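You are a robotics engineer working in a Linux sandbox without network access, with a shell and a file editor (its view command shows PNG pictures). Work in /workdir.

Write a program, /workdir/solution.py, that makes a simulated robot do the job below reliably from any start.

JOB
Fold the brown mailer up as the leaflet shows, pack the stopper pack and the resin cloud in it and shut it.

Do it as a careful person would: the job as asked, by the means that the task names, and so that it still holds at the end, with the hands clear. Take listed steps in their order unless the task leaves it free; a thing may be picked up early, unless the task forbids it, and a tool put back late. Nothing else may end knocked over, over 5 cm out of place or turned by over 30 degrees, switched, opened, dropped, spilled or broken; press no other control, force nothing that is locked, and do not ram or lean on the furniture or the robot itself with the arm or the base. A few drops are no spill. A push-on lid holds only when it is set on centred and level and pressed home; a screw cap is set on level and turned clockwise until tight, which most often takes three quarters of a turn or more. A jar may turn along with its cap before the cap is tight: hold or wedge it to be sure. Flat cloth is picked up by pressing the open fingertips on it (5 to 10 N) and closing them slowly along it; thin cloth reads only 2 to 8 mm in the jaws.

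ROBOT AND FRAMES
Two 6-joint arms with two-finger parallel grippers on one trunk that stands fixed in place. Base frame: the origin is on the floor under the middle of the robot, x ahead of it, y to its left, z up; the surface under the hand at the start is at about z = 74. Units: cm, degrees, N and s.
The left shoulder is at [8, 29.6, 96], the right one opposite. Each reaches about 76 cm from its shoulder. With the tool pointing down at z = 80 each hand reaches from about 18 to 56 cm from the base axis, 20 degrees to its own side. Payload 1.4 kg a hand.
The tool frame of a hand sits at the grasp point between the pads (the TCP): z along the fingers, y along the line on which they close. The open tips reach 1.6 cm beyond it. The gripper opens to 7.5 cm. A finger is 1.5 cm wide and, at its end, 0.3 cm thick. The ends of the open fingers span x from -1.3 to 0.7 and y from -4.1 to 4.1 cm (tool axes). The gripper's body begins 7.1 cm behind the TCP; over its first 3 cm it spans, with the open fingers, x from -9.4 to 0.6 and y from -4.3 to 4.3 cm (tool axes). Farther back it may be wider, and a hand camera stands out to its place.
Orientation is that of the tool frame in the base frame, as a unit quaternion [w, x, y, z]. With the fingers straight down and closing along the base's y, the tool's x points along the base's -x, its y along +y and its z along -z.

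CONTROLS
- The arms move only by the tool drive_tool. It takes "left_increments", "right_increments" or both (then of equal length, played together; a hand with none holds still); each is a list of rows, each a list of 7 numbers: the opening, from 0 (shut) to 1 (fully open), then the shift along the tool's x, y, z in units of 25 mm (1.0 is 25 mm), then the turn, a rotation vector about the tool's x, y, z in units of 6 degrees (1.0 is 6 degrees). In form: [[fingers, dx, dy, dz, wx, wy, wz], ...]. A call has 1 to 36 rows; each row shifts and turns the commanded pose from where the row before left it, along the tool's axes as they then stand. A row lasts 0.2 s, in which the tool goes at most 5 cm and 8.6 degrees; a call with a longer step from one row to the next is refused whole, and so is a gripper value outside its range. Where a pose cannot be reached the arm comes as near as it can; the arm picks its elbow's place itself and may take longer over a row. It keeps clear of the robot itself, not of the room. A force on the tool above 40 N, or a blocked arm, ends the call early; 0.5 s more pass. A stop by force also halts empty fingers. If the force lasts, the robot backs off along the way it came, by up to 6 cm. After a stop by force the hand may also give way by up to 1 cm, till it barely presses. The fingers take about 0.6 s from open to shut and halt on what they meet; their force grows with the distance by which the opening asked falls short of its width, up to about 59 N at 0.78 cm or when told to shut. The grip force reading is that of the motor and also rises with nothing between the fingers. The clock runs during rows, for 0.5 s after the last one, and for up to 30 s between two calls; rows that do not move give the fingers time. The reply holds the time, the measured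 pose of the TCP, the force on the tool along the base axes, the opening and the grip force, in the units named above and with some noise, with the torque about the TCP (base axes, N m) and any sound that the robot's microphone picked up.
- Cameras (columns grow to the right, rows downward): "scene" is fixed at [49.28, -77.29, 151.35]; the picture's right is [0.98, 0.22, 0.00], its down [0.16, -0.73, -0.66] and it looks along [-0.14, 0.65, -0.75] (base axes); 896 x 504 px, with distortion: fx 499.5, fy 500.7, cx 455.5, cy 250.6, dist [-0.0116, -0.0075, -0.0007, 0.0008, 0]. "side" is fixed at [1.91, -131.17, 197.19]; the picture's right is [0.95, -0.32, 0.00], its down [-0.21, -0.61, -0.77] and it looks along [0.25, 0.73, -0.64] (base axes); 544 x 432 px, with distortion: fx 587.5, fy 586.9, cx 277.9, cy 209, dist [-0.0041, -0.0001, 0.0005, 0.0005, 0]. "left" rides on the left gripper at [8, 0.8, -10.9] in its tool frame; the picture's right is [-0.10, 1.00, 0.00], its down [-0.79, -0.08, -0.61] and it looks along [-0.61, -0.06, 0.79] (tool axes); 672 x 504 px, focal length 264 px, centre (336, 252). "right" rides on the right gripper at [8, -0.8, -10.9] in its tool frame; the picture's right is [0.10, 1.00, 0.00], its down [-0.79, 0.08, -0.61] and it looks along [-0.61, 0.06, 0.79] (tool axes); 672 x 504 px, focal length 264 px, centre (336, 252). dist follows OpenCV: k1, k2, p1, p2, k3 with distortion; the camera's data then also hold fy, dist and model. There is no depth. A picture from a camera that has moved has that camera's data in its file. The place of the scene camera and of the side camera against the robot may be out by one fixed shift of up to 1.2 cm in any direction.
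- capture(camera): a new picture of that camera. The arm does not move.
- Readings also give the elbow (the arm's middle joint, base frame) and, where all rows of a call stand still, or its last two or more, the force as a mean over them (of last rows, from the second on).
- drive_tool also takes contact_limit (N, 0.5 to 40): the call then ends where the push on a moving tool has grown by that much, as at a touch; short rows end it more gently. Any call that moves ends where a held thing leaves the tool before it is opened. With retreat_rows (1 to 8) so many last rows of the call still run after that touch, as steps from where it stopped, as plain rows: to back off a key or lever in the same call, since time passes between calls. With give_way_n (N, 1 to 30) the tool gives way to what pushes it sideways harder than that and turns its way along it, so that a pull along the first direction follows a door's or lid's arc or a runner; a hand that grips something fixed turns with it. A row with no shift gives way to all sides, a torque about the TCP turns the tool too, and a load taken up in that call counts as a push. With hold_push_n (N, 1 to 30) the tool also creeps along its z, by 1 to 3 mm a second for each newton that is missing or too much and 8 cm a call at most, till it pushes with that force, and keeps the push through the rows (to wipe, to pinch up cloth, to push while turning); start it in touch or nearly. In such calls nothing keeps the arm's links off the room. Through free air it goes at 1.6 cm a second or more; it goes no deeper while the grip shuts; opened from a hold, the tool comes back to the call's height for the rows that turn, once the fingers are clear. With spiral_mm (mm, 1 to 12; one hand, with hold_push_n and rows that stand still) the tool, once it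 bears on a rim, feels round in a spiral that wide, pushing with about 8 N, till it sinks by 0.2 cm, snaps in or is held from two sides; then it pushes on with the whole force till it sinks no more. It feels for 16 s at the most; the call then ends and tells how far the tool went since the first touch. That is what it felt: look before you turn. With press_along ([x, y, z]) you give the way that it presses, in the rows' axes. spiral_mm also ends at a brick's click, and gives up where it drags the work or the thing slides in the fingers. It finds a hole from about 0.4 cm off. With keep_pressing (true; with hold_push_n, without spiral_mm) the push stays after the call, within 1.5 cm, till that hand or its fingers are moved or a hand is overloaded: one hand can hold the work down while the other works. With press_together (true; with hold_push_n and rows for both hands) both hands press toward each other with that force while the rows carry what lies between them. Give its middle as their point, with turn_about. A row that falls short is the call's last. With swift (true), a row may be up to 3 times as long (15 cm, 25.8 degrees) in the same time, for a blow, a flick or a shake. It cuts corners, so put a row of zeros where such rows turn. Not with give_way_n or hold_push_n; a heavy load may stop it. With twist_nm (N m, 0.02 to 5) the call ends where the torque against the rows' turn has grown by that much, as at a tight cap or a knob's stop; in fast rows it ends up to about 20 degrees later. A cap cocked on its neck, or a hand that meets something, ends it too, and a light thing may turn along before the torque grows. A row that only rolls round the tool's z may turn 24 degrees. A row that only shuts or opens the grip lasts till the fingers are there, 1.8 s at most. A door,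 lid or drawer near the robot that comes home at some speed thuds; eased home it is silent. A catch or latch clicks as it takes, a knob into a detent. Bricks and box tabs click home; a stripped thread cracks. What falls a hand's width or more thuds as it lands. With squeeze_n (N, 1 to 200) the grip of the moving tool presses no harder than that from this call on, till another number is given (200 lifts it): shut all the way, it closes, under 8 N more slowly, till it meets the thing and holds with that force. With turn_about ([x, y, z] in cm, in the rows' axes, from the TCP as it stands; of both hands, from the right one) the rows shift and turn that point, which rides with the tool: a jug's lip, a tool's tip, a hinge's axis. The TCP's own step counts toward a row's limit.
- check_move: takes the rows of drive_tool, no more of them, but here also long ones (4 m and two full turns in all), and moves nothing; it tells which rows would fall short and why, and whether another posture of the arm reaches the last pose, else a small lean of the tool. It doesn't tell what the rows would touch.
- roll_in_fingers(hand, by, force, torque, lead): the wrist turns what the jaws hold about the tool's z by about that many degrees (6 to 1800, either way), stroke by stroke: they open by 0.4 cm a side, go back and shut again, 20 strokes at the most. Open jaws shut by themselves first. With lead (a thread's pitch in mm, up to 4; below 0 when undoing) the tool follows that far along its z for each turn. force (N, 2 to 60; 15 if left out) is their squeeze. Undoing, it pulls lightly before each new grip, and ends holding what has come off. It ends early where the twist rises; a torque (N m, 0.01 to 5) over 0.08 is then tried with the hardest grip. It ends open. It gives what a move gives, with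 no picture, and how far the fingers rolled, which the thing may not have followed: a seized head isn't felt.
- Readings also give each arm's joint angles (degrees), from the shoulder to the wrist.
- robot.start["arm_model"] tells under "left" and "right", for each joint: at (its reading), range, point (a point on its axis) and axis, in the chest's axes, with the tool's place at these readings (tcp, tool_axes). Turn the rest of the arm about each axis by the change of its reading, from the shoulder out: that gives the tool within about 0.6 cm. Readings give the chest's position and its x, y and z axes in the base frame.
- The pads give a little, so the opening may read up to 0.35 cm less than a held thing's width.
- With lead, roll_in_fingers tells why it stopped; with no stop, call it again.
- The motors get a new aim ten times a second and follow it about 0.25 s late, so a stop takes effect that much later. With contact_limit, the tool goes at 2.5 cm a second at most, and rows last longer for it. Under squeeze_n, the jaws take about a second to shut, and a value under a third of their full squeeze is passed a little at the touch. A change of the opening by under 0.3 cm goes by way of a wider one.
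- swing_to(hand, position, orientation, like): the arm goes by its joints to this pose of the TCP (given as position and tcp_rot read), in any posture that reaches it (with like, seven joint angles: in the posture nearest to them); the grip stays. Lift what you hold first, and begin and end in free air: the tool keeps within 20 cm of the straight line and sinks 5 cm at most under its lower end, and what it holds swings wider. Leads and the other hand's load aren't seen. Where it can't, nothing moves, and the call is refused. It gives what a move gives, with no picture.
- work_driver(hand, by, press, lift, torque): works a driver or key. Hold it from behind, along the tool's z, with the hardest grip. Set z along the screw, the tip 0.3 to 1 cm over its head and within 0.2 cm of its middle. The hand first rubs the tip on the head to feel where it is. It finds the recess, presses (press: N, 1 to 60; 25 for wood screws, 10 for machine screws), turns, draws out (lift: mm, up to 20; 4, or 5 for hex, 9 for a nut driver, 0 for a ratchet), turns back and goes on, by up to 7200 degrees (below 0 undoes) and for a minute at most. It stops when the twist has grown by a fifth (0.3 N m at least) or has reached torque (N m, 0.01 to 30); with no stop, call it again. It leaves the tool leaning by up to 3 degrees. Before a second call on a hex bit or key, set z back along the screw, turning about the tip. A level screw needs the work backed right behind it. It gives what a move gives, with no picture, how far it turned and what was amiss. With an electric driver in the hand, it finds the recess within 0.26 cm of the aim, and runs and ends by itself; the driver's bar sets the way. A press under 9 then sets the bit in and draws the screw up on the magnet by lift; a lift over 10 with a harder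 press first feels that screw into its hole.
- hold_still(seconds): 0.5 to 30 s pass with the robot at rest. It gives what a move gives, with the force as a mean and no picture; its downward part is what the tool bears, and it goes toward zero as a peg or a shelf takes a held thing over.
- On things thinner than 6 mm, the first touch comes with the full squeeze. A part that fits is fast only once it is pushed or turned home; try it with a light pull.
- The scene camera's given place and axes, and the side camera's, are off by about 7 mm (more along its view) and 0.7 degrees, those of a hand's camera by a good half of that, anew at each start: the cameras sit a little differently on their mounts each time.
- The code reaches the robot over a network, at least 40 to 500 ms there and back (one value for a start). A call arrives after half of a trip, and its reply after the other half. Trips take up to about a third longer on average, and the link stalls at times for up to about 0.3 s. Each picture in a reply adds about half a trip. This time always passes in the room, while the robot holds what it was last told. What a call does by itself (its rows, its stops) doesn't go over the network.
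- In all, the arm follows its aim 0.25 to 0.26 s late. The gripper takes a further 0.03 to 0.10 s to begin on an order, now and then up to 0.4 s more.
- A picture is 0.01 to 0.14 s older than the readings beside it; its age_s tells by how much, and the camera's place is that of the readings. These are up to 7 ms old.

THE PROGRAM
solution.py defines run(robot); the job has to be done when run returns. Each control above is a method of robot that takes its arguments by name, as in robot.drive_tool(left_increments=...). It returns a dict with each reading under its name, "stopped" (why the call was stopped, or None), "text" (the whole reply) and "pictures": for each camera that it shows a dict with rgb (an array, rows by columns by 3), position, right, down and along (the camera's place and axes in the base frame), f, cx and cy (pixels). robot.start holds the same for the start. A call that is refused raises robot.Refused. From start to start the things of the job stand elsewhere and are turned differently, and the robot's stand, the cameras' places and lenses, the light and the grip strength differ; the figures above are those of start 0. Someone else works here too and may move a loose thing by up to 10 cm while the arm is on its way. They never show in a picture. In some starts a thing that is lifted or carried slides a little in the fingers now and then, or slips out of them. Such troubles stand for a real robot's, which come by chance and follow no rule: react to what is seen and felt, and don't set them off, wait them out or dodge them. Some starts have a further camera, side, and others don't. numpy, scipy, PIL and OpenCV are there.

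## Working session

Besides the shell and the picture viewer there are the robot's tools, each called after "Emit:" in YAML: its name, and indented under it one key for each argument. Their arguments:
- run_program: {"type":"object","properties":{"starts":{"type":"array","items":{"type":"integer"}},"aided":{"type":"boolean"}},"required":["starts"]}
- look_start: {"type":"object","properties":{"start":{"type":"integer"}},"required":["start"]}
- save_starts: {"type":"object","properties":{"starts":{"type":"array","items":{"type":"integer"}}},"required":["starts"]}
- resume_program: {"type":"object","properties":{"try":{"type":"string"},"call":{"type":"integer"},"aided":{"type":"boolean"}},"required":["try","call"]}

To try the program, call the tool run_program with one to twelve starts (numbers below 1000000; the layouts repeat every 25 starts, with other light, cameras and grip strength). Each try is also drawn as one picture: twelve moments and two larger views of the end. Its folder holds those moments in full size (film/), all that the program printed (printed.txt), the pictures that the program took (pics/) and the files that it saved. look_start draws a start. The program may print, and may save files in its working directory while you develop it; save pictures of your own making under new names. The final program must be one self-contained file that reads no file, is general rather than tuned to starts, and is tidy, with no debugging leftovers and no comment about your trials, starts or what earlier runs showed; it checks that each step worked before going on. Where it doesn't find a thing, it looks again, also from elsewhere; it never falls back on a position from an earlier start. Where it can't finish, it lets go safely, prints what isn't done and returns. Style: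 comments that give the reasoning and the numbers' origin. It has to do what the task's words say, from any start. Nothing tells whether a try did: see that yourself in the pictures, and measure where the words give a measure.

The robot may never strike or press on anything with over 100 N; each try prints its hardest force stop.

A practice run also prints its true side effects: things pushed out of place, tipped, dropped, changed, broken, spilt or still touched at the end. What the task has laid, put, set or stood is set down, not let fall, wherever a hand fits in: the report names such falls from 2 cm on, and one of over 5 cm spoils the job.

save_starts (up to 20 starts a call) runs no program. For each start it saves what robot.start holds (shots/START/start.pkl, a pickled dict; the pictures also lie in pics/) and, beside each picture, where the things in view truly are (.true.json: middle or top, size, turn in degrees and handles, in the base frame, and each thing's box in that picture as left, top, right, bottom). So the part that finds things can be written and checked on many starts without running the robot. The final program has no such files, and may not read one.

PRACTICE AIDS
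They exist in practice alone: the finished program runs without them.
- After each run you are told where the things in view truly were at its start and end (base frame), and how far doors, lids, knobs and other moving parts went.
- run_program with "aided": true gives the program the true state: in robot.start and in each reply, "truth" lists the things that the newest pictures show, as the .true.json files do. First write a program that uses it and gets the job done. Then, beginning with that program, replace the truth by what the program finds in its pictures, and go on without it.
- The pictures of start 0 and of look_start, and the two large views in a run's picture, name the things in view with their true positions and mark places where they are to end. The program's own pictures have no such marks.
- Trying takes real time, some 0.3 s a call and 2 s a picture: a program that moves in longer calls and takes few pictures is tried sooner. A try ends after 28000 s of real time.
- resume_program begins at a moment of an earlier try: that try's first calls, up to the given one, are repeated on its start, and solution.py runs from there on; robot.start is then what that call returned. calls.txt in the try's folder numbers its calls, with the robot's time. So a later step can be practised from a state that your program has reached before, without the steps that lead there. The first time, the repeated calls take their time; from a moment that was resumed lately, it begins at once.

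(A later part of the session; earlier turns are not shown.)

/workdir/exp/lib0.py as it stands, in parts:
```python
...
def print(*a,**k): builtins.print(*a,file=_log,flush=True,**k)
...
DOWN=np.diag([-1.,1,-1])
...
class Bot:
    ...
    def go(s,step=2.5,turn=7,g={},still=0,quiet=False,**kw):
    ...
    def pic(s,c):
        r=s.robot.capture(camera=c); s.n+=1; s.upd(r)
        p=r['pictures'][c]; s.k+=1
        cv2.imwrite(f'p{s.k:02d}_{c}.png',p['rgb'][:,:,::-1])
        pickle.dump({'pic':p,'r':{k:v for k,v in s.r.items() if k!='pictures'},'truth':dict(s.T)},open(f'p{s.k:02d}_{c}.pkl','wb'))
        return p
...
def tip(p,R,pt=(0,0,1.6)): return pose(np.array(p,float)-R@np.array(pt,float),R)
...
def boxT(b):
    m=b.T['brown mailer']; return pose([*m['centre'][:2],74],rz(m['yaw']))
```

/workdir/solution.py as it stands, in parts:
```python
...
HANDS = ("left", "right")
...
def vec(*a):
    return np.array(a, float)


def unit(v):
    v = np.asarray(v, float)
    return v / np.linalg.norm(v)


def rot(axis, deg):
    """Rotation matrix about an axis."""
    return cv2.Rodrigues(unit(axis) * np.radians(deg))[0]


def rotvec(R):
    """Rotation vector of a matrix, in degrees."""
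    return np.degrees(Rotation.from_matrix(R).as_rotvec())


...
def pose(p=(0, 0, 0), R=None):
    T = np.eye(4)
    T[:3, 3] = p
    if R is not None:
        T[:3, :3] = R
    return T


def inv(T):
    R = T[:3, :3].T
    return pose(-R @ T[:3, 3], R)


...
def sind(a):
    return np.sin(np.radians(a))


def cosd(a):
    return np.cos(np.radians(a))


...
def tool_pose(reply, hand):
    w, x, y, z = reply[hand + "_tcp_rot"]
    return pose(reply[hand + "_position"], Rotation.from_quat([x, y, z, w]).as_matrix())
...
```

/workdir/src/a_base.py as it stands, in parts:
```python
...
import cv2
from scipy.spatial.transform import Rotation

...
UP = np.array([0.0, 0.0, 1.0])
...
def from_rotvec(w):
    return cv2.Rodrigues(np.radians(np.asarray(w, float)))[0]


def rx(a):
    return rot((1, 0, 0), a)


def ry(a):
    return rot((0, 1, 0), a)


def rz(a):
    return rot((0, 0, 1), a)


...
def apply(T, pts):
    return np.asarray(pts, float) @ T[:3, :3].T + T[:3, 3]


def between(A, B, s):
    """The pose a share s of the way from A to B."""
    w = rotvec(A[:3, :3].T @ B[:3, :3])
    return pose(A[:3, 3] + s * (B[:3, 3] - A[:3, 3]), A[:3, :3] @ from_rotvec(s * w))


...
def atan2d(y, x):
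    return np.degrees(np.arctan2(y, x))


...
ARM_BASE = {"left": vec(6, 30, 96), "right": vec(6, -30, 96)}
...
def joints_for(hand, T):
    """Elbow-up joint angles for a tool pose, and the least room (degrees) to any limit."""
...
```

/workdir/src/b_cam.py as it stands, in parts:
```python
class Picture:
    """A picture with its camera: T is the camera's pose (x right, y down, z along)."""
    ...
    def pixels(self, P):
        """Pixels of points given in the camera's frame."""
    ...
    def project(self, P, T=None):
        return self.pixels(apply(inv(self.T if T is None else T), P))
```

Emit:
run_program:
  starts: [0]
  aided: true

```text
start 0: the program ran to its end; ended at 31 s after 19 calls; force stops 1, the hardest at 40 N; side effects: mailer is still touched; picture: runs/010_start0/film.png
truly, at the start (base frame, cm): brown mailer middle [44.7, 9.5, 74.1], turned -96.0 degrees; stopper pack middle [35.6, -30.9, 75.0], turned 92.0 degrees; brown mailer inside top [45.1, 9.5, 74.3], turned -96.0 degrees; resin cloud middle [40.2, 46.5, 74.9], turned -17.0 degrees; brown mailer right front ear middle [35.5, -0.4, 74.1], turned to -0.0 degrees (shut 90.0, open 0.0); brown mailer left front ear middle [37.7, 21.0, 74.1], turned to -0.0 degrees (shut 90.0, open 0.0); brown mailer right wall top middle [43.2, -5.9, 74.1], turned to -0.0 degrees (shut 90.0, open 0.0); brown mailer right outer wall middle [43.5, -2.4, 74.1], turned to -0.0 degrees (shut 90.0, open 0.0); brown mailer right inner wall middle [42.9, -9.3, 74.1], turned to -0.0 degrees (shut 90.0, open 0.0); brown mailer front wall middle [36.5, 10.3, 74.1], turned to 0.0 degrees (shut 90.0, open 0.0); brown mailer left outer wall middle [45.9, 21.5, 74.1], turned to -0.0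 degrees (shut 90.0, open 0.0); brown mailer left wall top middle [46.3, 24.9, 74.1], turned to -0.0 degrees (shut 90.0, open 0.0); brown mailer left inner wall middle [46.6, 28.3, 74.1], turned to -0.0 degrees (shut 90.0, open 0.0); brown mailer right back ear middle [51.8, -2.0, 74.1], turned to 0.0 degrees (shut 90.0, open 0.0); brown mailer left back ear middle [53.9, 19.4, 74.1], turned to 0.0 degrees (shut 90.0, open 0.0); brown mailer back wall middle [53.0, 8.7, 74.1], turned to -0.0 degrees (shut 90.0, open 0.0)
truly, at the end (base frame, cm): brown mailer middle [45.2, 9.8, 74.1], turned -96.0 degrees; stopper pack middle [35.6, -30.9, 75.0], turned 92.0 degrees; brown mailer inside top [45.6, 9.8, 74.3], turned -96.0 degrees; resin cloud middle [40.2, 46.5, 74.9], turned -17.0 degrees; brown mailer right outer wall middle [44.0, -2.1, 74.2], turned to 0.1 degrees (shut 90.0, open 0.0); brown mailer right front ear middle [36.1, -0.1, 74.2], turned to 0.1 degrees (shut 90.0, open 0.0); brown mailer front wall middle [37.0, 10.6, 74.2], turned to 0.2 degrees (shut 90.0, open 0.0); brown mailer right wall top middle [43.7, -5.6, 74.2], turned to -0.0 degrees (shut 90.0, open 0.0); brown mailer left inner wall middle [47.0, 28.6, 74.2], turned to -0.0 degrees (shut 90.0, open 0.0); brown mailer left wall top middle [46.7, 25.2, 74.2], turned to -0.0 degrees (shut 90.0, open 0.0); brown mailer right back ear middle [52.3, -1.7, 74.2], turned to 0.0 degrees (shut 90.0, open 0.0); brown mailer left outer wall middle [46.4, 21.8, 74.2], turned to 0.1 degrees (shut 90.0, open 0.0); brown mailer back wall middle [53.5, 9.0, 74.1], turned to -0.0 degrees (shut 90.0, open 0.0); brown mailer right inner wall middle [43.4, -9.0, 74.2], turned to -0.0 degrees (shut 90.0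, open 0.0); brown mailer left front ear middle [38.1, 21.3, 74.2], turned to -0.0 degrees (shut 90.0, open 0.0); brown mailer left back ear middle [54.4, 19.7, 74.2], turned to 0.1 degrees (shut 90.0, open 0.0)
truly, parts that move: brown mailer right front ear turns from 90 (shut) to 0 (open) degrees: -0 at the start, -0 to 0.1 on the way, 0.1 at the end; brown mailer left front ear turns from 90 (shut) to 0 (open) degrees: -0 at the start, -0 to -0 on the way, -0 at the end; brown mailer right wall top turns from 90 (shut) to 0 (open) degrees: -0 at the start, -0 to -0 on the way, -0 at the end; brown mailer right outer wall turns from 90 (shut) to 0 (open) degrees: -0 at the start, -0 to 0.1 on the way, 0.1 at the end; brown mailer right inner wall turns from 90 (shut) to 0 (open) degrees: -0 at the start, -0 to -0 on the way, -0 at the end; brown mailer front wall turns from 90 (shut) to 0 (open) degrees: 0 at the start, 0 to 0.2 on the way, 0.2 at the end; brown mailer left outer wall turns from 90 (shut) to 0 (open) degrees: -0 at the start, -0 to 0.1 on the way, 0.1 at the end; brown mailer left wall top turns from 90 (shut) to 0 (open) degrees: -0 at the start, -0 to -0 on the way, -0 at the end
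```

```bash
cd /workdir; R=$(./last); cat $R/log.txt; CROP=300,0,750,340 ./mont v/a.jpg 3 450 $R/p0*.png
```

```text
2 l [-23.13  -2.25   1.75] e [-0.11  0.24  0.22] F [ 0 -1  3]
2 r [ 4.8  -2.44  1.64] e [-0.2   0.05  0.14] F [0 0 2]
STOP stopped in row 5 (right hand): the force on the tool passed its limit at 40 N (the readings are from after the
3 r [ 4.36 -2.15  1.51] e [0. 0. 0.] F [-2  1  3]
STOP stopped in row 13 (left hand): the force on the tool changed by as much as was asked; the commanded pose now l
4 l [-23.16  -2.31   0.65] e [0. 0. 0.] F [ 0 -1  0]
5 l [-22.01  -2.6    0.56] e [ 0.01 -0.1  -0.1 ] F [-2  6 -2]
      TRUE [45.2, 9.8, 74.1] -96.0 0 {}
6 l [-21.19  -2.59   0.53] e [-0.18 -0.1  -0.12] F [-1  2 -2]
      TRUE [45.2, 9.8, 74.1] -96.0 0 {}
7 l [-20.23  -2.64   0.51] e [-0.23 -0.14 -0.14] F [-1  3 -1]
      TRUE [45.2, 9.8, 74.1] -96.0 0 {}
8 l [-19.68  -2.62   0.54] e [-0.17 -0.14 -0.12] F [-2  3 -2]
      TRUE [45.2, 9.8, 74.1] -96.0 0 {}
10 l [-19.68  -2.54   0.66] e [-0.17 -0.05 -0.2 ] F [ 0 -1 -2]
      TRUE [45.2, 9.8, 74.1] -96.0 0 {}
11 l [-19.65  -2.46   0.81] e [-0.15  0.01 -0.24] F [-1  3 -2]
      TRUE [45.2, 9.8, 74.1] -96.0 0 {}
12 l [-19.64  -2.48   1.06] e [-0.14 -0.   -0.19] F [-1  3 -2]
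      TRUE [45.2, 9.8, 74.1] -96.0 0 {}
13 l [-19.52  -2.44   1.49] e [-0.01  0.02 -0.16] F [-2  6 -3]
      TRUE [45.2, 9.8, 74.1] -96.0 0 {}
14 l [-19.54  -2.45   2.4 ] e [-0.04  0.02 -0.25] F [-1  5 -2]
      TRUE [45.2, 9.8, 74.1] -96.0 0 {}
16 l [-19.24  -2.56   4.12] e [-0.05 -0.09 -0.3 ] F [-1  4 -2]
      TRUE [45.2, 9.8, 74.1] -96.0 0 {}
17 l [-18.43  -2.52   5.84] e [-0.05 -0.04 -0.32] F [-1  1 -2]
      TRUE [45.2, 9.8, 74.1] -96.0 0 {}
19 l [-21.8   -2.58   7.87] e [ 0.04 -0.08 -0.28] F [-1  0 -3]
      TRUE [45.2, 9.8, 74.1] -96.0 0 {}
```

View /workdir/v/a.jpg

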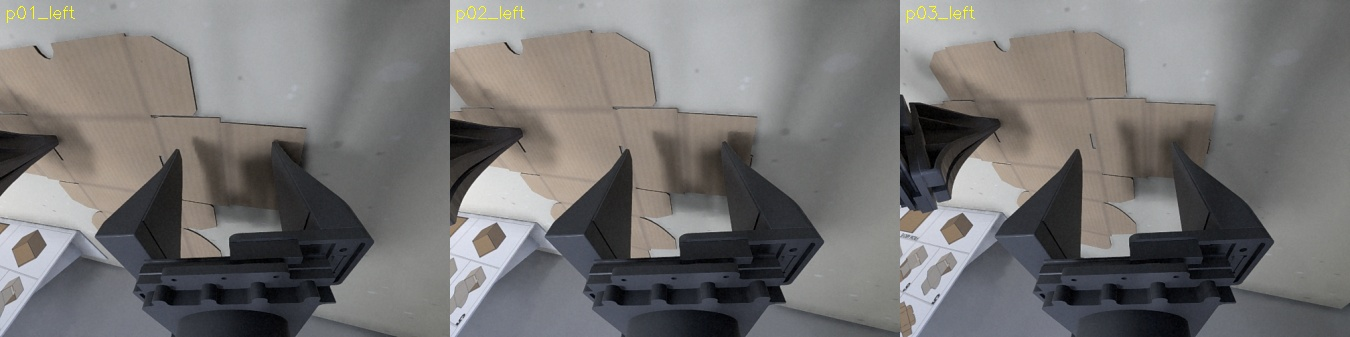

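```bash
cd /workdir
cat > src/c_model.py <<'E'


BOARD = 0.3


def build_panels():
    """The blank lying flat: u to its right, v toward the lid, origin under the floor's middle.

    name -> (parent, point on the crease, way the panel sticks out, outline, free edges)."""
    def mirrored(half):
        return half + [(-u, v) for u, v in half[::-1]]

    def both_ends(half):
        return half + [(u, -v) for u, v in half[::-1]]

    notch = [(1.05 * cosd(a), -11.4 + 1.05 * sind(a)) for a in (0, 36, 72)]
    corner = [(5.2 + 2 * cosd(a), 25.0 + 2 * sind(a)) for a in (0, 30, 60, 90)]
    panels = {
        "floor": (None, (0, 0), (0, 1), mirrored([(8.84, -5.15), (8.84, 5.15)]), []),
        "front": ("floor", (0, -5.15), (0, -1), mirrored([(8.6, -5.15), (8.6, -11.4)] + notch), range(1, 8)),
        "back": ("floor", (0, 5.15), (0, 1), mirrored([(8.6, 5.15), (8.6, 11.45)]), []),
        "lid": ("back", (0, 11.45), (0, 1), mirrored([(7.7, 11.45), (7.7, 21.43)]), []),
        "tuck": ("lid", (0, 21.43), (0, 1), mirrored([(7.2, 21.43)] + corner), range(9)),
    }
    ear = [(8.5, 5.32), (12.7, 5.32), (13.0, 5.7), (13.0, 9.8), (10.6, 11.0), (8.5, 11.12)]
    wing = [(7.7, 11.6), (8.6, 11.7), (10.0, 12.4), (11.5, 13.8), (12.9, 15.9), (12.9, 18.8), (7.7, 20.9)]
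    for side, s in (("L", -1), ("R", 1)):
        for name, parent, outline, free in (
                ("front_ear", "front", [(u, -v) for u, v in ear], range(5)),
                ("back_ear", "back", ear, range(5)),
                ("wing", "lid", wing, range(6)),
                ("outer", "floor", both_ends([(8.84, 5.15), (15.14, 5.15)]), (0, 2)),
                ("top", "outer" + side, both_ends([(15.14, 4.8), (15.81, 4.8)]), (0, 2)),
                ("inner", "top" + side, both_ends([(15.81, 4.77), (21.9, 4.5)]), range(3))):
            panels[name + side] = (parent, (s * outline[0][0], 0), (s, 0), [(s * u, v) for u, v in outline], free)
    return {name: (parent, vec(*at, BOARD / 2), vec(*out, 0), np.array(outline, float), list(free))
            for name, (parent, at, out, outline, free) in panels.items()}


PANELS = build_panels()


def panel_poses(angles):
    """For each panel the motion from its flat place to its folded one (box frame)."""
    poses = {}
    for name, (parent, at, out, _, _) in PANELS.items():
        if parent is None:
            poses[name] = np.eye(4)
        else:
            R = rot((out[1], -out[0], 0), angles.get(name, 0.0))
            poses[name] = poses[parent] @ pose(at - R @ at, R)
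    return poses


def edge_samples(name, spacing=0.45):
    """Points along a panel's outline, their outward normals, and whether they are on a cut edge."""
    outline, free = PANELS[name][3:]
    following = np.roll(outline, -1, 0)
    turn = np.sign(np.sum(outline[:, 0] * following[:, 1] - outline[:, 1] * following[:, 0]))
    pts, normals, cut = [], [], []
    for i, (a, b) in enumerate(zip(outline, following)):
        n = int(np.linalg.norm(b - a) / spacing)
        d = unit(b - a)
        for k in range(n):
            pts.append((*(a + (b - a) * (k + 0.5) / n), BOARD / 2))
            normals.append((turn * d[1], -turn * d[0], 0))
            cut.append(i in free)
    return np.array(pts), np.array(normals), np.array(cut)


EDGES = {name: edge_samples(name) for name in PANELS}


def block(xs, ys, zs):
    return np.array([(x, y, z) for x in xs for y in ys for z in zs], float)


# A finger's cross sections from the tip back (tool z, least x, greatest x, thickness).
FINGER = [(1.6, -0.5, 0.5, 0.3), (-1.0, -2.9, 0.6, 0.85), (-3.0, -5.1, 0.7, 1.9),
          (-4.3, -9.3, 0.7, 2.9), (-6.5, -9.3, 0.7, 2.9)]


def gripper_pieces(gap):
    """Convex pieces of the gripper in the tool frame."""
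    pieces = [block((-9.4, 0.7), (-4.5, 4.5), (-8.3, -5.4)), block((-7.4, -1.4), (-3, 3), (-19.5, -8.3))]
    for s in (-1, 1):
        rings = [block((x0, x1), (s * gap / 2, s * (gap / 2 + t)), (z,)) for z, x0, x1, t in FINGER]
        pieces += [np.vstack(pair) for pair in zip(rings, rings[1:])]
    return pieces
E
cat > /tmp/a.py <<'E'
for f in 'a_base b_cam c_model'.split(): exec(open(f'src/{f}.py').read())
import pickle
np.set_printoptions(precision=3,suppress=True)
ims=[]
for s in range(12):
    st=pickle.load(open(f'shots/{s}/start.pkl','rb'))
    row=[]
    for h in HANDS:
        p=Picture(st['pictures'][h]); M=inv(tool_pose(st,h))@p.T
        if s<3: print(h,M[:3,3],rotvec(M[:3,:3]),p.f,p.c)
        for y in (-3.9,3.9):
            c=p.project(vec(0,y,1.6),M); x0,y0=int(c[0])-25,int(c[1])-20
            im=cv2.resize((255*(p.rgb[y0:y0+50,x0:x0+50,::-1]/255)**.6).astype(np.uint8),(200,200),interpolation=cv2.INTER_CUBIC)
            for P in gripper_pieces(7.5)[2:]:
                cv2.polylines(im,[cv2.convexHull(((p.project(P,M)-[x0,y0]+.5)*4).astype(np.int32))],True,(0,255,0))
            row.append(im)
    ims.append(np.hstack(row))
cv2.imwrite('v/a.jpg',np.hstack([np.vstack(ims[:4]),np.vstack(ims[4:8])]))
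E
python3 /tmp/a.py
```

```text
left [  8.059   0.686 -10.944] [-28.526 -31.428  91.91 ] [264.1 264.1] [336. 252.]
right [  8.045  -0.761 -10.91 ] [-30.723 -27.769  81.166] [264.1 264.1] [336. 252.]
left [  7.913   0.711 -10.956] [-28.519 -31.406  91.792] [264.1 264.1] [336. 252.]
right [  8.049  -0.783 -10.937] [-30.618 -27.735  81.181] [264.1 264.1] [336. 252.]
left [  7.939   0.772 -10.908] [-28.564 -31.466  91.689] [264.1 264.1] [336. 252.]
right [  8.035  -0.796 -10.945] [-30.57  -27.745  81.053] [264.1 264.1] [336. 252.]
```

View /workdir/v/a.jpg

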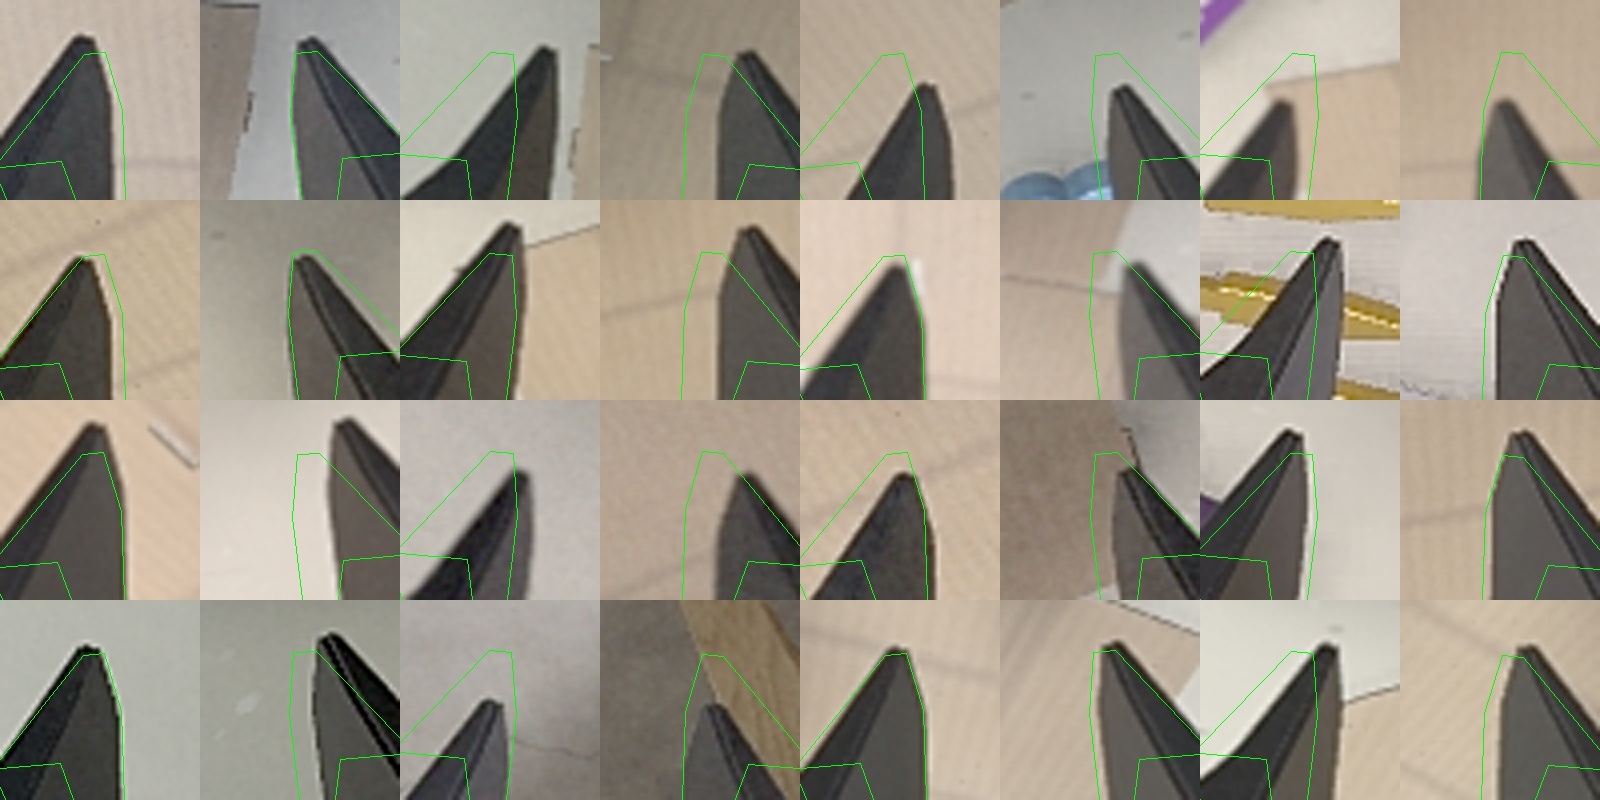

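```bash
cd /workdir; cat > exp/e1.py <<'E'
PARK={'left':pose([24,27,97],ry(-10)@DOWN),'right':pose([24,-30,97],ry(-10)@DOWN)}
def run(robot):
    b=Bot(robot); B=boxT(b); rng=np.random.default_rng(1)
    b.go(**PARK); b.pic('scene'); b.pic('side')
    for h in HANDS:
        k=0
        while k<26:
            p=apply(B,[rng.uniform(-14,14),rng.uniform(-10,12),rng.uniform(4,13)])
            if p[1]*(1 if h=='right' else -1)>5 or abs(p[1])>18: continue
            d=p-ARM_BASE[h]; az=atan2d(d[1],d[0])
            R=rz(az)@ry(rng.uniform(-50,5))@rx(rng.uniform(-35,35))@rz(rng.uniform(-90,90))@DOWN
            T=tip(p,R)
            if min(joints_for(h,between(b.cmd[h],T,s))[1] for s in np.linspace(.1,1,10))<5: continue
            c=apply(inv(B)@T,(8,0,-11)); a=B[:3,:3].T@R@vec(-.3,0,1); hit=c-a*c[2]/a[2]
            if a[2]>-.5 or abs(hit[0])>10 or not -6<hit[1]<14: continue
            b.go(**{h:T},step=4,turn=8); b.pic(h); k+=1
            if k%6==0:
                D=pose(rng.normal(size=3),from_rotvec(rng.normal(size=3)*4))
                if min(joints_for(h,T@X)[1] for X in (D,inv(D)))>2:
                  for X in (D,inv(D)): b.go(**{h:[T@X,T@X,T]}); b.pic(h); k+=1
        b.go(**{h:PARK[h]})
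E
./mk src/a_base.py exp/lib0.py exp/e1.py
cat > src/d_fit.py <<'E'


# Where a hand's camera sits on the tool, from the task's figures (mean of the given camera data).
CAMERA_MOUNT = {"left": pose((8.0, 0.78, -10.93), from_rotvec((-28.53, -31.43, 91.8))),
                "right": pose((8.0, -0.78, -10.93), from_rotvec((-30.63, -27.75, 81.13)))}
TIP_MARK = vec(0.5, 0.12, 1.6)  # the corner of a fingertip that ends its outline in the picture


def log_colours(rgb, blur=0.8):
    return np.log(cv2.GaussianBlur(rgb.astype(np.float32), (0, 0), blur) + 8.0)


def sample(image, uv):
    uv = np.asarray(uv, np.float32)
    flat = uv.reshape(-1, 1, 2) if uv.ndim == 2 else uv
    out = cv2.remap(image, flat, None, cv2.INTER_LINEAR, borderMode=cv2.BORDER_REPLICATE)
    return out[:, 0] if uv.ndim == 2 else out


def fingertip_pixel(pic, guess):
    """End of the dark finger that enters the window round the guess from below, or None."""
    zoom, half = 4, 30
    x0, y0 = np.round(guess).astype(int) - half
    grey = pic.rgb[y0:y0 + 2 * half, x0:x0 + 2 * half, 0].astype(np.float32)
    grey = cv2.resize(cv2.GaussianBlur(grey, (0, 0), 0.5), None, fx=zoom, fy=zoom, interpolation=cv2.INTER_CUBIC)
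    light, dark = np.percentile(grey, 60), np.percentile(grey, 2)
    found = None
    for _ in range(2):
        mask = cv2.morphologyEx((grey < 0.55 * light + 0.45 * dark).astype(np.uint8), cv2.MORPH_OPEN,
                                cv2.getStructuringElement(cv2.MORPH_ELLIPSE, (13, 13)))
        labels = cv2.connectedComponents(mask)[1]
        bottom = labels[-1][labels[-1] > 0]
        if not len(bottom):
            return None
        ys, xs = np.nonzero(labels == np.bincount(bottom).argmax())
        top = ys.min()
        end = ys < top + 3 * zoom
        width = np.count_nonzero(ys == top + 8 * zoom) / zoom
        if top < 6 * zoom or not 7 < width < 16:
            return None
        x = int(xs[end].mean())
        around = grey[top - 5 * zoom:top - 2 * zoom, max(x - 6 * zoom, 0):x + 6 * zoom]
        light, dark = np.median(around), np.median(grey[ys, xs][ys < top + 12 * zoom])
        if light < 1.4 * dark or around.min() < 0.75 * light:
            return None
        found = vec(x0 + (xs[end].mean() + 0.5) / zoom - 0.5, y0 + top / zoom - 0.5)
    return found


def mount_shift(pic, hand, gap):
    """How far the camera sits off its nominal place, from where it sees both open fingertips."""
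    marks = np.array([TIP_MARK * (1, s, 1) + (0, s * gap / 2, 0) for s in (-1, 1)])
    seen = [fingertip_pixel(pic, uv) for uv in pic.project(marks, CAMERA_MOUNT[hand])]
    if any(uv is None for uv in seen):
        return None

    def error(shift):
        return (pic.project(marks, pose(shift) @ CAMERA_MOUNT[hand]) - seen).ravel()

    fit = least_squares(error, np.zeros(3))
    return fit.x if np.abs(fit.fun).max() < 2.0 and np.linalg.norm(fit.x) < 1.8 else None


def inside(outline, pts):
    """Which points lie in a polygon."""
    a, b = outline[:, None], np.roll(outline, -1, 0)[:, None]
    x, y = pts[:, 0], pts[:, 1]
    spans = (a[..., 1] > y) != (b[..., 1] > y)
    cross = a[..., 0] + (y - a[..., 1]) * (b[..., 0] - a[..., 0]) / (b[..., 1] - a[..., 1] + 1e-12)
    return (spans & (x < cross)).sum(0) % 2 == 1


def hidden_by_panels(pts, owners, eye, poses):
    """Which points (box frame) lie behind another panel as seen from the eye."""
    hidden = np.zeros(len(pts), bool)
    for k, name in enumerate(PANELS):
        back = inv(poses[name])
        p, e = apply(back, pts), apply(back, eye)
        hp, he = p[:, 2] - BOARD / 2, e[2] - BOARD / 2
        test = (hp * he < 0) & (np.abs(hp) > 0.2) & (owners != k)
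        if test.any():
            hit = p[test] + (e - p[test]) * (hp[test] / (hp[test] - he))[:, None]
            hidden[test] |= inside(PANELS[name][3], hit)
    return hidden


class View:
    """A picture made ready for fitting the mailer's edges; pieces are convex things that hide it."""

    def __init__(self, pic, pieces=()):
        self.pic = pic
        logs = log_colours(pic.rgb)
        # Brightness, and brownness weighted up since shadows leave it alone.
        self.features = np.dstack([logs.mean(2), 1.5 * (2 * logs[..., 0] - logs[..., 1] - logs[..., 2])])
        self.blocked = np.zeros((pic.h, pic.w), np.uint8)
        for piece, margin in pieces:
            P = apply(inv(pic.T), piece)
            if P[:, 2].max() > 1.0:
                hull = cv2.convexHull(pic.pixels(P).astype(np.int32))
                cv2.fillConvexPoly(self.blocked, hull, 1)
                width = 2 * margin * pic.f[0] / max(P[:, 2].mean(), 5.0)
                cv2.polylines(self.blocked, [hull], True, 1, int(width) + 4)

    def shows(self, uv):
        ok = (uv > 4).all(1) & (uv < (self.pic.w - 5, self.pic.h - 5)).all(1)
        at = uv[ok].astype(int)
        ok[ok] = self.blocked[at[:, 1], at[:, 0]] == 0
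        return ok

    def visible_edges(self, camera, angles, skip=()):
        """Edge points of the faces turned to the camera (its pose in the box frame)."""
        poses, eye = panel_poses(angles), camera[:3, 3]
        parts = []
        for k, name in enumerate(PANELS):
            if name in skip:
                continue
            pts, normals, cut = EDGES[name]
            to_eye = apply(inv(poses[name]), eye) - pts
            facing = to_eye[:, 2] / np.linalg.norm(to_eye, axis=1)
            use = cut & (np.abs(facing) > 0.15)
            local = (pts + np.sign(facing)[:, None] * UP * BOARD / 2)[use]
            parts.append((np.full(len(local), k), local, apply(poses[name], local),
                          apply(poses[name], local + 0.1 * normals[use]),
                          apply(poses[name], local + 0.1 * np.cross(UP, normals[use]))))
        owner, local, P, beyond, along = (np.concatenate(a) for a in zip(*parts))
        uv = self.pic.project(P, camera)
        tangent = self.pic.project(along, camera) - uv
        normal = tangent[:, ::-1] * (1, -1) / (np.linalg.norm(tangent, axis=1, keepdims=True) + 1e-9)
        normal *= np.sign(np.sum(normal * (self.pic.project(beyond, camera) - uv), 1))[:, None]
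        ok = self.shows(uv) & (apply(inv(camera), P)[:, 2] > 2.0) & ~hidden_by_panels(P, owner, eye, poses)
        return owner[ok], local[ok], uv[ok], normal[ok]

    def edge_scores(self, uv, normal, reach):
        """Along each normal: how much each place looks like the end of an even cardboard face."""
        steps = np.arange(-reach - 7, reach + 8)
        at = uv[:, None] + steps[:, None] * normal[:, None]
        f = sample(self.features, at)
        n = len(steps)

        def shifted(k):
            return f[:, 7 + k:n - 7 + k]

        step = np.linalg.norm(shifted(1) - shifted(-1) + 0.5 * (shifted(2) - shifted(-2)), axis=2)
        rough = np.linalg.norm(shifted(-6) - shifted(-3), axis=2)
        darker = np.maximum(shifted(-4)[..., 0] - shifted(-1)[..., 0], 0) * (shifted(1)[..., 0] > shifted(-1)[..., 0])
        brown = np.clip((shifted(-3)[..., 1] + shifted(-4)[..., 1]) / 2 / self.brown * 4 - 2.2, 0.02, 1)
        free = sample(self.blocked, at)[:, 7:n - 7] == 0
        return step / (step + 0.25) * np.exp(-(rough / 0.3) ** 2 - (darker / 0.1) ** 2) * brown * free


def fit_edges(views, place, sigma, reaches, skip=()):
    """Least-squares fit of parameters x (prior 0 +- sigma) to the edges in some views.

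    place(x) gives the cameras' poses in the box frame and the crease angles.
    Returns x, its standard errors, and per panel the count of edge points matched and expected."""
    sigma = np.asarray(sigma, float)
    x = np.zeros(len(sigma))
    info = np.diag(sigma ** -2)
    matched, expected = np.zeros(len(PANELS)), np.zeros(len(PANELS))
    for reach in reaches:
        cameras, angles = place(x)
        edges = [v.visible_edges(c, angles, skip) for v, c in zip(views, cameras)]
        used = [i for i, e in enumerate(edges) if len(e[0])]
        if not used:
            break
        scores = np.vstack([views[i].edge_scores(*edges[i][2:], reach) for i in used])
        # The three best peaks on each normal stay candidates, placed to a fraction of a pixel.
        before, mid, after = scores[:, :-2], scores[:, 1:-1], scores[:, 2:]
        peaks = np.where((mid >= before) & (mid > after) & (mid > 0.15), mid, 0)
        spots = np.arange(1 - reach, reach) + np.clip((after - before) / (2 * (2 * mid - before - after) + 1e-9), -.5, .5)
        best = np.argsort(-peaks, 1)[:, :3]
        peaks, spots = np.take_along_axis(peaks, best, 1), np.take_along_axis(spots, best, 1)

        def offsets(x):
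            cameras, angles = place(x)
            poses = np.array(list(panel_poses(angles).values()))
            out = []
            for i in used:
                owner, local, uv, normal = edges[i]
                P = np.einsum("nij,nj->ni", poses[owner, :3, :3], local) + poses[owner, :3, 3]
                out.append(np.sum((views[i].pic.project(P, cameras[i]) - uv) * normal, 1))
            return np.concatenate(out)

        J = np.array([offsets(x + 0.01 * e) / 0.01 for e in np.eye(len(x))]).T
        dx = np.zeros(len(x))
        for scale in np.maximum(reach * vec(0.8, 0.6, 0.45, 0.3, 0.22, 0.15), 1.0):
            miss = spots - (J @ dx)[:, None]
            w = peaks ** 2 * np.exp(-0.5 * (miss / scale) ** 2)
            total = w.sum(1)
            target = (w * spots).sum(1) / (total + 1e-12)
            # Neighbouring points share their errors, so each counts a quarter.
            weight = total / (total + 0.03) / scale ** 2 / 4
            info = J.T @ (J * weight[:, None]) + np.diag(sigma ** -2)
            dx = np.linalg.solve(info, J.T @ (weight * target) - x / sigma ** 2)
        x = x + dx
        owners = np.concatenate([edges[i][0] for i in used])
        hit = ((np.abs(spots - (J @ dx)[:, None]) < 1.8) & (peaks > 0.2)).any(1)
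        matched, expected = np.bincount(owners, hit, len(PANELS)), np.bincount(owners, None, len(PANELS))
    return x, np.sqrt(np.diag(np.linalg.inv(info))), matched, expected
E
sed -i 's/^from scipy.spatial.transform import Rotation/from scipy.optimize import least_squares\nfrom scipy.spatial.transform import Rotation/' src/a_base.py
cat > dev.py <<'E'
import glob,pickle,sys,json,time
for f in sorted(glob.glob('/workdir/src/*.py')): exec(compile(open(f).read(),f,'exec'))
np.set_printoptions(precision=2,suppress=True,linewidth=200)
def load(f): return pickle.load(open(f,'rb'))
E
cat > /tmp/a.py <<'E'
from dev import *
for h in HANDS:
    S=[];Ms=[]
    for s in range(30):
        st=load(f'shots/{s}/start.pkl'); p=Picture(st['pictures'][h]); M=inv(tool_pose(st,h))@p.T; Ms.append([*M[:3,3],*rotvec(M[:3,:3])])
        x=mount_shift(p,h,st[h+'_finger_gap'])
        if x is not None: S.append(x)
    S=np.array(S);C=S@CAMERA_MOUNT[h][:3,:3]
    print(h,len(S),S.mean(0),S.std(0),C.mean(0),C.std(0),np.mean(Ms,0))
E
PYTHONPATH=. python3 /tmp/a.py
```

```text
Traceback (most recent call last):
  File "/tmp/a.py", line 1, in <module>
    from dev import *
  File "/workdir/dev.py", line 2, in <module>
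    for f in sorted(glob.glob('/workdir/src/*.py')): exec(compile(open(f).read(),f,'exec'))
                                                     ~~~~^^^^^^^^^^^^^^^^^^^^^^^^^^^^^^^^^^
  File "/workdir/src/a_base.py", line 2, in <module>
    import cv2
ModuleNotFoundError: No module named 'cv2'
```

Emit:
run_program:
  starts: [4]
  aided: true

```text
start 4: the program ran to its end; ended at 152 s after 109 calls; force stops 0; side effects: none; picture: runs/011_start4/film.png
truly, at the start (base frame, cm): brown mailer middle [40.7, -0.4, 74.1], turned -73.0 degrees; stopper pack middle [37.9, -25.5, 75.0], turned -40.0 degrees; brown mailer inside top [41.1, -0.3, 74.3], turned -73.0 degrees; resin cloud middle [49.7, 21.4, 74.9], turned 58.0 degrees; brown mailer left front ear middle [29.7, 7.4, 74.1], turned to -0.0 degrees (shut 90.0, open 0.0); brown mailer left wall top middle [36.1, 14.3, 74.1], turned to -0.0 degrees (shut 90.0, open 0.0); brown mailer left inner wall middle [35.1, 17.6, 74.1], turned to -0.0 degrees (shut 90.0, open 0.0); brown mailer left outer wall middle [37.1, 11.0, 74.1], turned to -0.0 degrees (shut 90.0, open 0.0); brown mailer left back ear middle [45.3, 12.3, 74.1], turned to 0.0 degrees (shut 90.0, open 0.0); brown mailer front wall middle [32.8, -2.9, 74.1], turned to 0.0 degrees (shut 90.0, open 0.0); brown mailer right front ear middle [36.1, -13.1, 74.1], turned to -0.0 degrees (shut 90.0, open 0.0); brown mailer back wall middle [48.7, 2.0, 74.1], turned to -0.0 degrees (shut 90.0, open 0.0); brown mailer left lid wing middle [53.4, 14.0, 74.1], turned to 0.0 degrees (shut 90.0, open 0.0); brown mailer right outer wall middle [44.3, -11.9, 74.1], turned to -0.0 degrees (shut 90.0, open 0.0); brown mailer right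 wall top middle [45.3, -15.2, 74.1], turned to -0.0 degrees (shut 90.0, open 0.0); brown mailer lid middle [56.4, 4.5, 74.1], turned to -0.0 degrees (shut 90.0, open 0.0)
truly, at the end (base frame, cm): brown mailer middle [40.7, -0.4, 74.1], turned -73.0 degrees; stopper pack middle [37.9, -25.5, 75.0], turned -40.0 degrees; brown mailer inside top [41.1, -0.3, 74.3], turned -73.0 degrees; resin cloud middle [49.7, 21.4, 74.9], turned 58.0 degrees; brown mailer left inner wall middle [35.1, 17.6, 74.1], turned to -0.0 degrees (shut 90.0, open 0.0); brown mailer left wall top middle [36.1, 14.3, 74.1], turned to -0.0 degrees (shut 90.0, open 0.0); brown mailer right front ear middle [36.1, -13.1, 74.1], turned to -0.0 degrees (shut 90.0, open 0.0); brown mailer left front ear middle [29.7, 7.4, 74.1], turned to -0.0 degrees (shut 90.0, open 0.0); brown mailer left outer wall middle [37.1, 11.0, 74.1], turned to -0.0 degrees (shut 90.0, open 0.0); round mirror middle [42.5, -48.0, 74.7], turned -90.0 degrees; brown mailer right inner wall middle [46.4, -18.5, 74.1], turned to -0.0 degrees (shut 90.0, open 0.0); brown mailer right wall top middle [45.3, -15.2, 74.1], turned to -0.0 degrees (shut 90.0, open 0.0); brown mailer left back ear middle [45.3, 12.3, 74.1], turned to 0.0 degrees (shut 90.0, open 0.0); brown mailer right outer wall middle [44.3, -11.9, 74.1], turned to -0.0 degrees (shut 90.0, open 0.0); brown mailer front wall middle [32.8, -2.9, 74.1], turned to 0.0 degrees (shut 90.0, open 0.0); long gold ray middle [30.9, -60.7, 74.6], turned 93.0 degrees
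truly, parts that move: brown mailer left front ear turns from 90 (shut) to 0 (open) degrees: -0 at the start, -0 to -0 on the way, -0 at the end; brown mailer left wall top turns from 90 (shut) to 0 (open) degrees: -0 at the start, -0 to -0 on the way, -0 at the end; brown mailer left inner wall turns from 90 (shut) to 0 (open) degrees: -0 at the start, -0 to -0 on the way, -0 at the end; brown mailer left outer wall turns from 90 (shut) to 0 (open) degrees: -0 at the start, -0 to -0 on the way, -0 at the end; brown mailer left back ear turns from 90 (shut) to 0 (open) degrees: 0 at the start, 0 to 0 on the way, 0 at the end; brown mailer front wall turns from 90 (shut) to 0 (open) degrees: 0 at the start, 0 to 0 on the way, 0 at the end; brown mailer right front ear turns from 90 (shut) to 0 (open) degrees: -0 at the start, -0 to -0 on the way, -0 at the end; brown mailer back wall turns from 90 (shut) to 0 (open) degrees: -0 at the start, -0 to -0 on the way, -0 at the end
```

```bash
cd /workdir; cp /tmp/a.py t.py; python3 t.py; cat >> dev.py <<'E'
def draw(view,cam,angles,label='',scale=1):
    im=(255*(view.pic.rgb[:,:,::-1]/255)**.8).astype(np.uint8)
    im=cv2.resize(im,None,fx=scale,fy=scale,interpolation=cv2.INTER_CUBIC)
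    for uv in view.visible_edges(cam,angles)[2]: cv2.circle(im,tuple((((uv+.5)*scale-.5)*16).astype(int).tolist()),14,(0,255,0),-1,cv2.LINE_AA,4)
    cv2.putText(im,label,(5,18),0,.55,(0,255,255)); return im
def grid(ims,cols,w=None,f='v/a.jpg'):
    if w: ims=[cv2.resize(i,(w,i.shape[0]*w//i.shape[1]),interpolation=cv2.INTER_AREA) for i in ims]
    h=max(i.shape[0] for i in ims); ims=[np.pad(i,((0,h-i.shape[0]),(0,0),(0,0))) for i in ims]
    ims+= [ims[0]*0]*(-len(ims)%cols)
    cv2.imwrite(f,np.vstack([np.hstack(ims[i:i+cols]) for i in range(0,len(ims),cols)]))
E
cat > t.py <<'E'
from dev import *
R='runs/011_start4/'
B=pose([40.7,-0.44,74],rz(-72.6)); out=[];ims=[]
for h in HANDS:
    ds=[load(f) for f in sorted(glob.glob(R+f'p*_{h}.pkl'))]
    S=[mount_shift(Picture(d['pic']),h,d['r'][h+'_finger_gap']) for d in ds]; S=np.array([s for s in S if s is not None]); print(len(S),S.mean(0),S.std(0))
    M=pose(np.median(S,0))@CAMERA_MOUNT[h]
    for d in ds:
        p=Picture(d['pic']); T=tool_pose(d['r'],h); p.T=T@M
        v=View(p,[(apply(T,P),.15) for P in gripper_pieces(7.5)]); v.brown=.7
        place=lambda x:([inv(B)@T@pose(x[:3],from_rotvec(x[3:]))@M],{})
        t=time.time();x,se,m,e=fit_edges([v],place,[1.5]*3+[4]*3,[40,25,12,6,4,4])
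        print(h[0],x,se[:3],int(m.sum()),e.sum(),round(time.time()-t,2)) if len(out)%3==0 or m.sum()<.8*e.sum() else 0
        out.append((h,T,x,se,m.sum()/e.sum(),d['r']))
        ims.append(draw(v,place(x)[0][0],{}))
pickle.dump(out,open('v/cal.pkl','wb')); grid(ims[::15],2)
E
python3 t.py
```

```text
left 26 [-0.15 -0.05  0.33] [0.4 0.2 0.4] [-0.03 -0.08  0.35] [0.19 0.21 0.53] [  8.01   0.77 -10.94 -28.41 -31.38  91.76]
right 23 [-0.11 -0.05  0.32] [0.3  0.27 0.38] [-0.06 -0.12  0.32] [0.26 0.33 0.36] [  8.02  -0.78 -10.92 -30.57 -27.71  81.14]
15 [ 0.58 -0.25 -0.01] [0.   0.   0.01]
l [ 0.06 -0.52 -0.06 -0.08 -1.82 -0.23] [0.06 0.06 0.04] 253 283 0.06
l [ 0.31  0.33 -0.15  0.87 -1.83  1.05] [0.04 0.06 0.03] 234 251 0.05
l [ 0.12 -0.14  0.27 -0.84 -1.61  0.84] [0.05 0.05 0.04] 247 277 0.06
l [ 0.06 -0.04  0.07 -1.03 -1.22  0.83] [0.03 0.02 0.04] 260 281 0.06
l [ 0.51 -0.22 -0.19 -0.23 -1.26 -0.1 ] [0.03 0.11 0.06] 216 222 0.04
l [ 0.16 -0.12 -0.19 -0.51 -0.58  0.25] [0.07 0.04 0.05] 177 179 0.04
l [ 0.44  0.49 -0.45  1.77 -0.68  1.45] [0.09 0.16 0.08] 161 161 0.04
l [ 0.31 -0.23 -0.19 -0.89 -1.24  1.11] [0.05 0.06 0.08] 229 234 0.05
l [-0.05 -0.   -0.23 -1.11  0.26  1.09] [0.02 0.03 0.02] 230 251 0.05
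20 [0.21 0.13 0.78] [0.01 0.   0.02]
r [ 0.73 -0.13 -0.07 -1.02  2.24 -1.19] [0.02 0.02 0.02] 199 229 0.07
r [ 0.54 -0.36  0.22  0.89  2.73 -2.8 ] [0.09 0.06 0.05] 217 234 0.05
r [ 0.09 -0.95  0.46  2.19  0.81 -1.49] [0.03 0.08 0.06] 203 210 0.04
r [ 0.21 -0.6   0.15  2.98  1.2  -1.5 ] [0.01 0.03 0.02] 249 263 0.05
r [ 0.61 -0.55  0.23  1.69  1.68 -2.78] [0.03 0.06 0.03] 312 333 0.05
r [ 0.08 -1.03  0.42  1.71  0.1  -1.66] [0.1  0.15 0.06] 135 135 0.04
r [ 0.13 -0.64  0.25  2.08  1.24 -1.99] [0.03 0.06 0.03] 139 153 0.04
r [ 0.36 -0.32  0.06  0.68  2.28 -2.91] [0.02 0.02 0.03] 209 229 0.05
r [ 0.32 -0.81  0.35  3.1   0.41 -1.3 ] [0.06 0.13 0.03] 184 192 0.05
```

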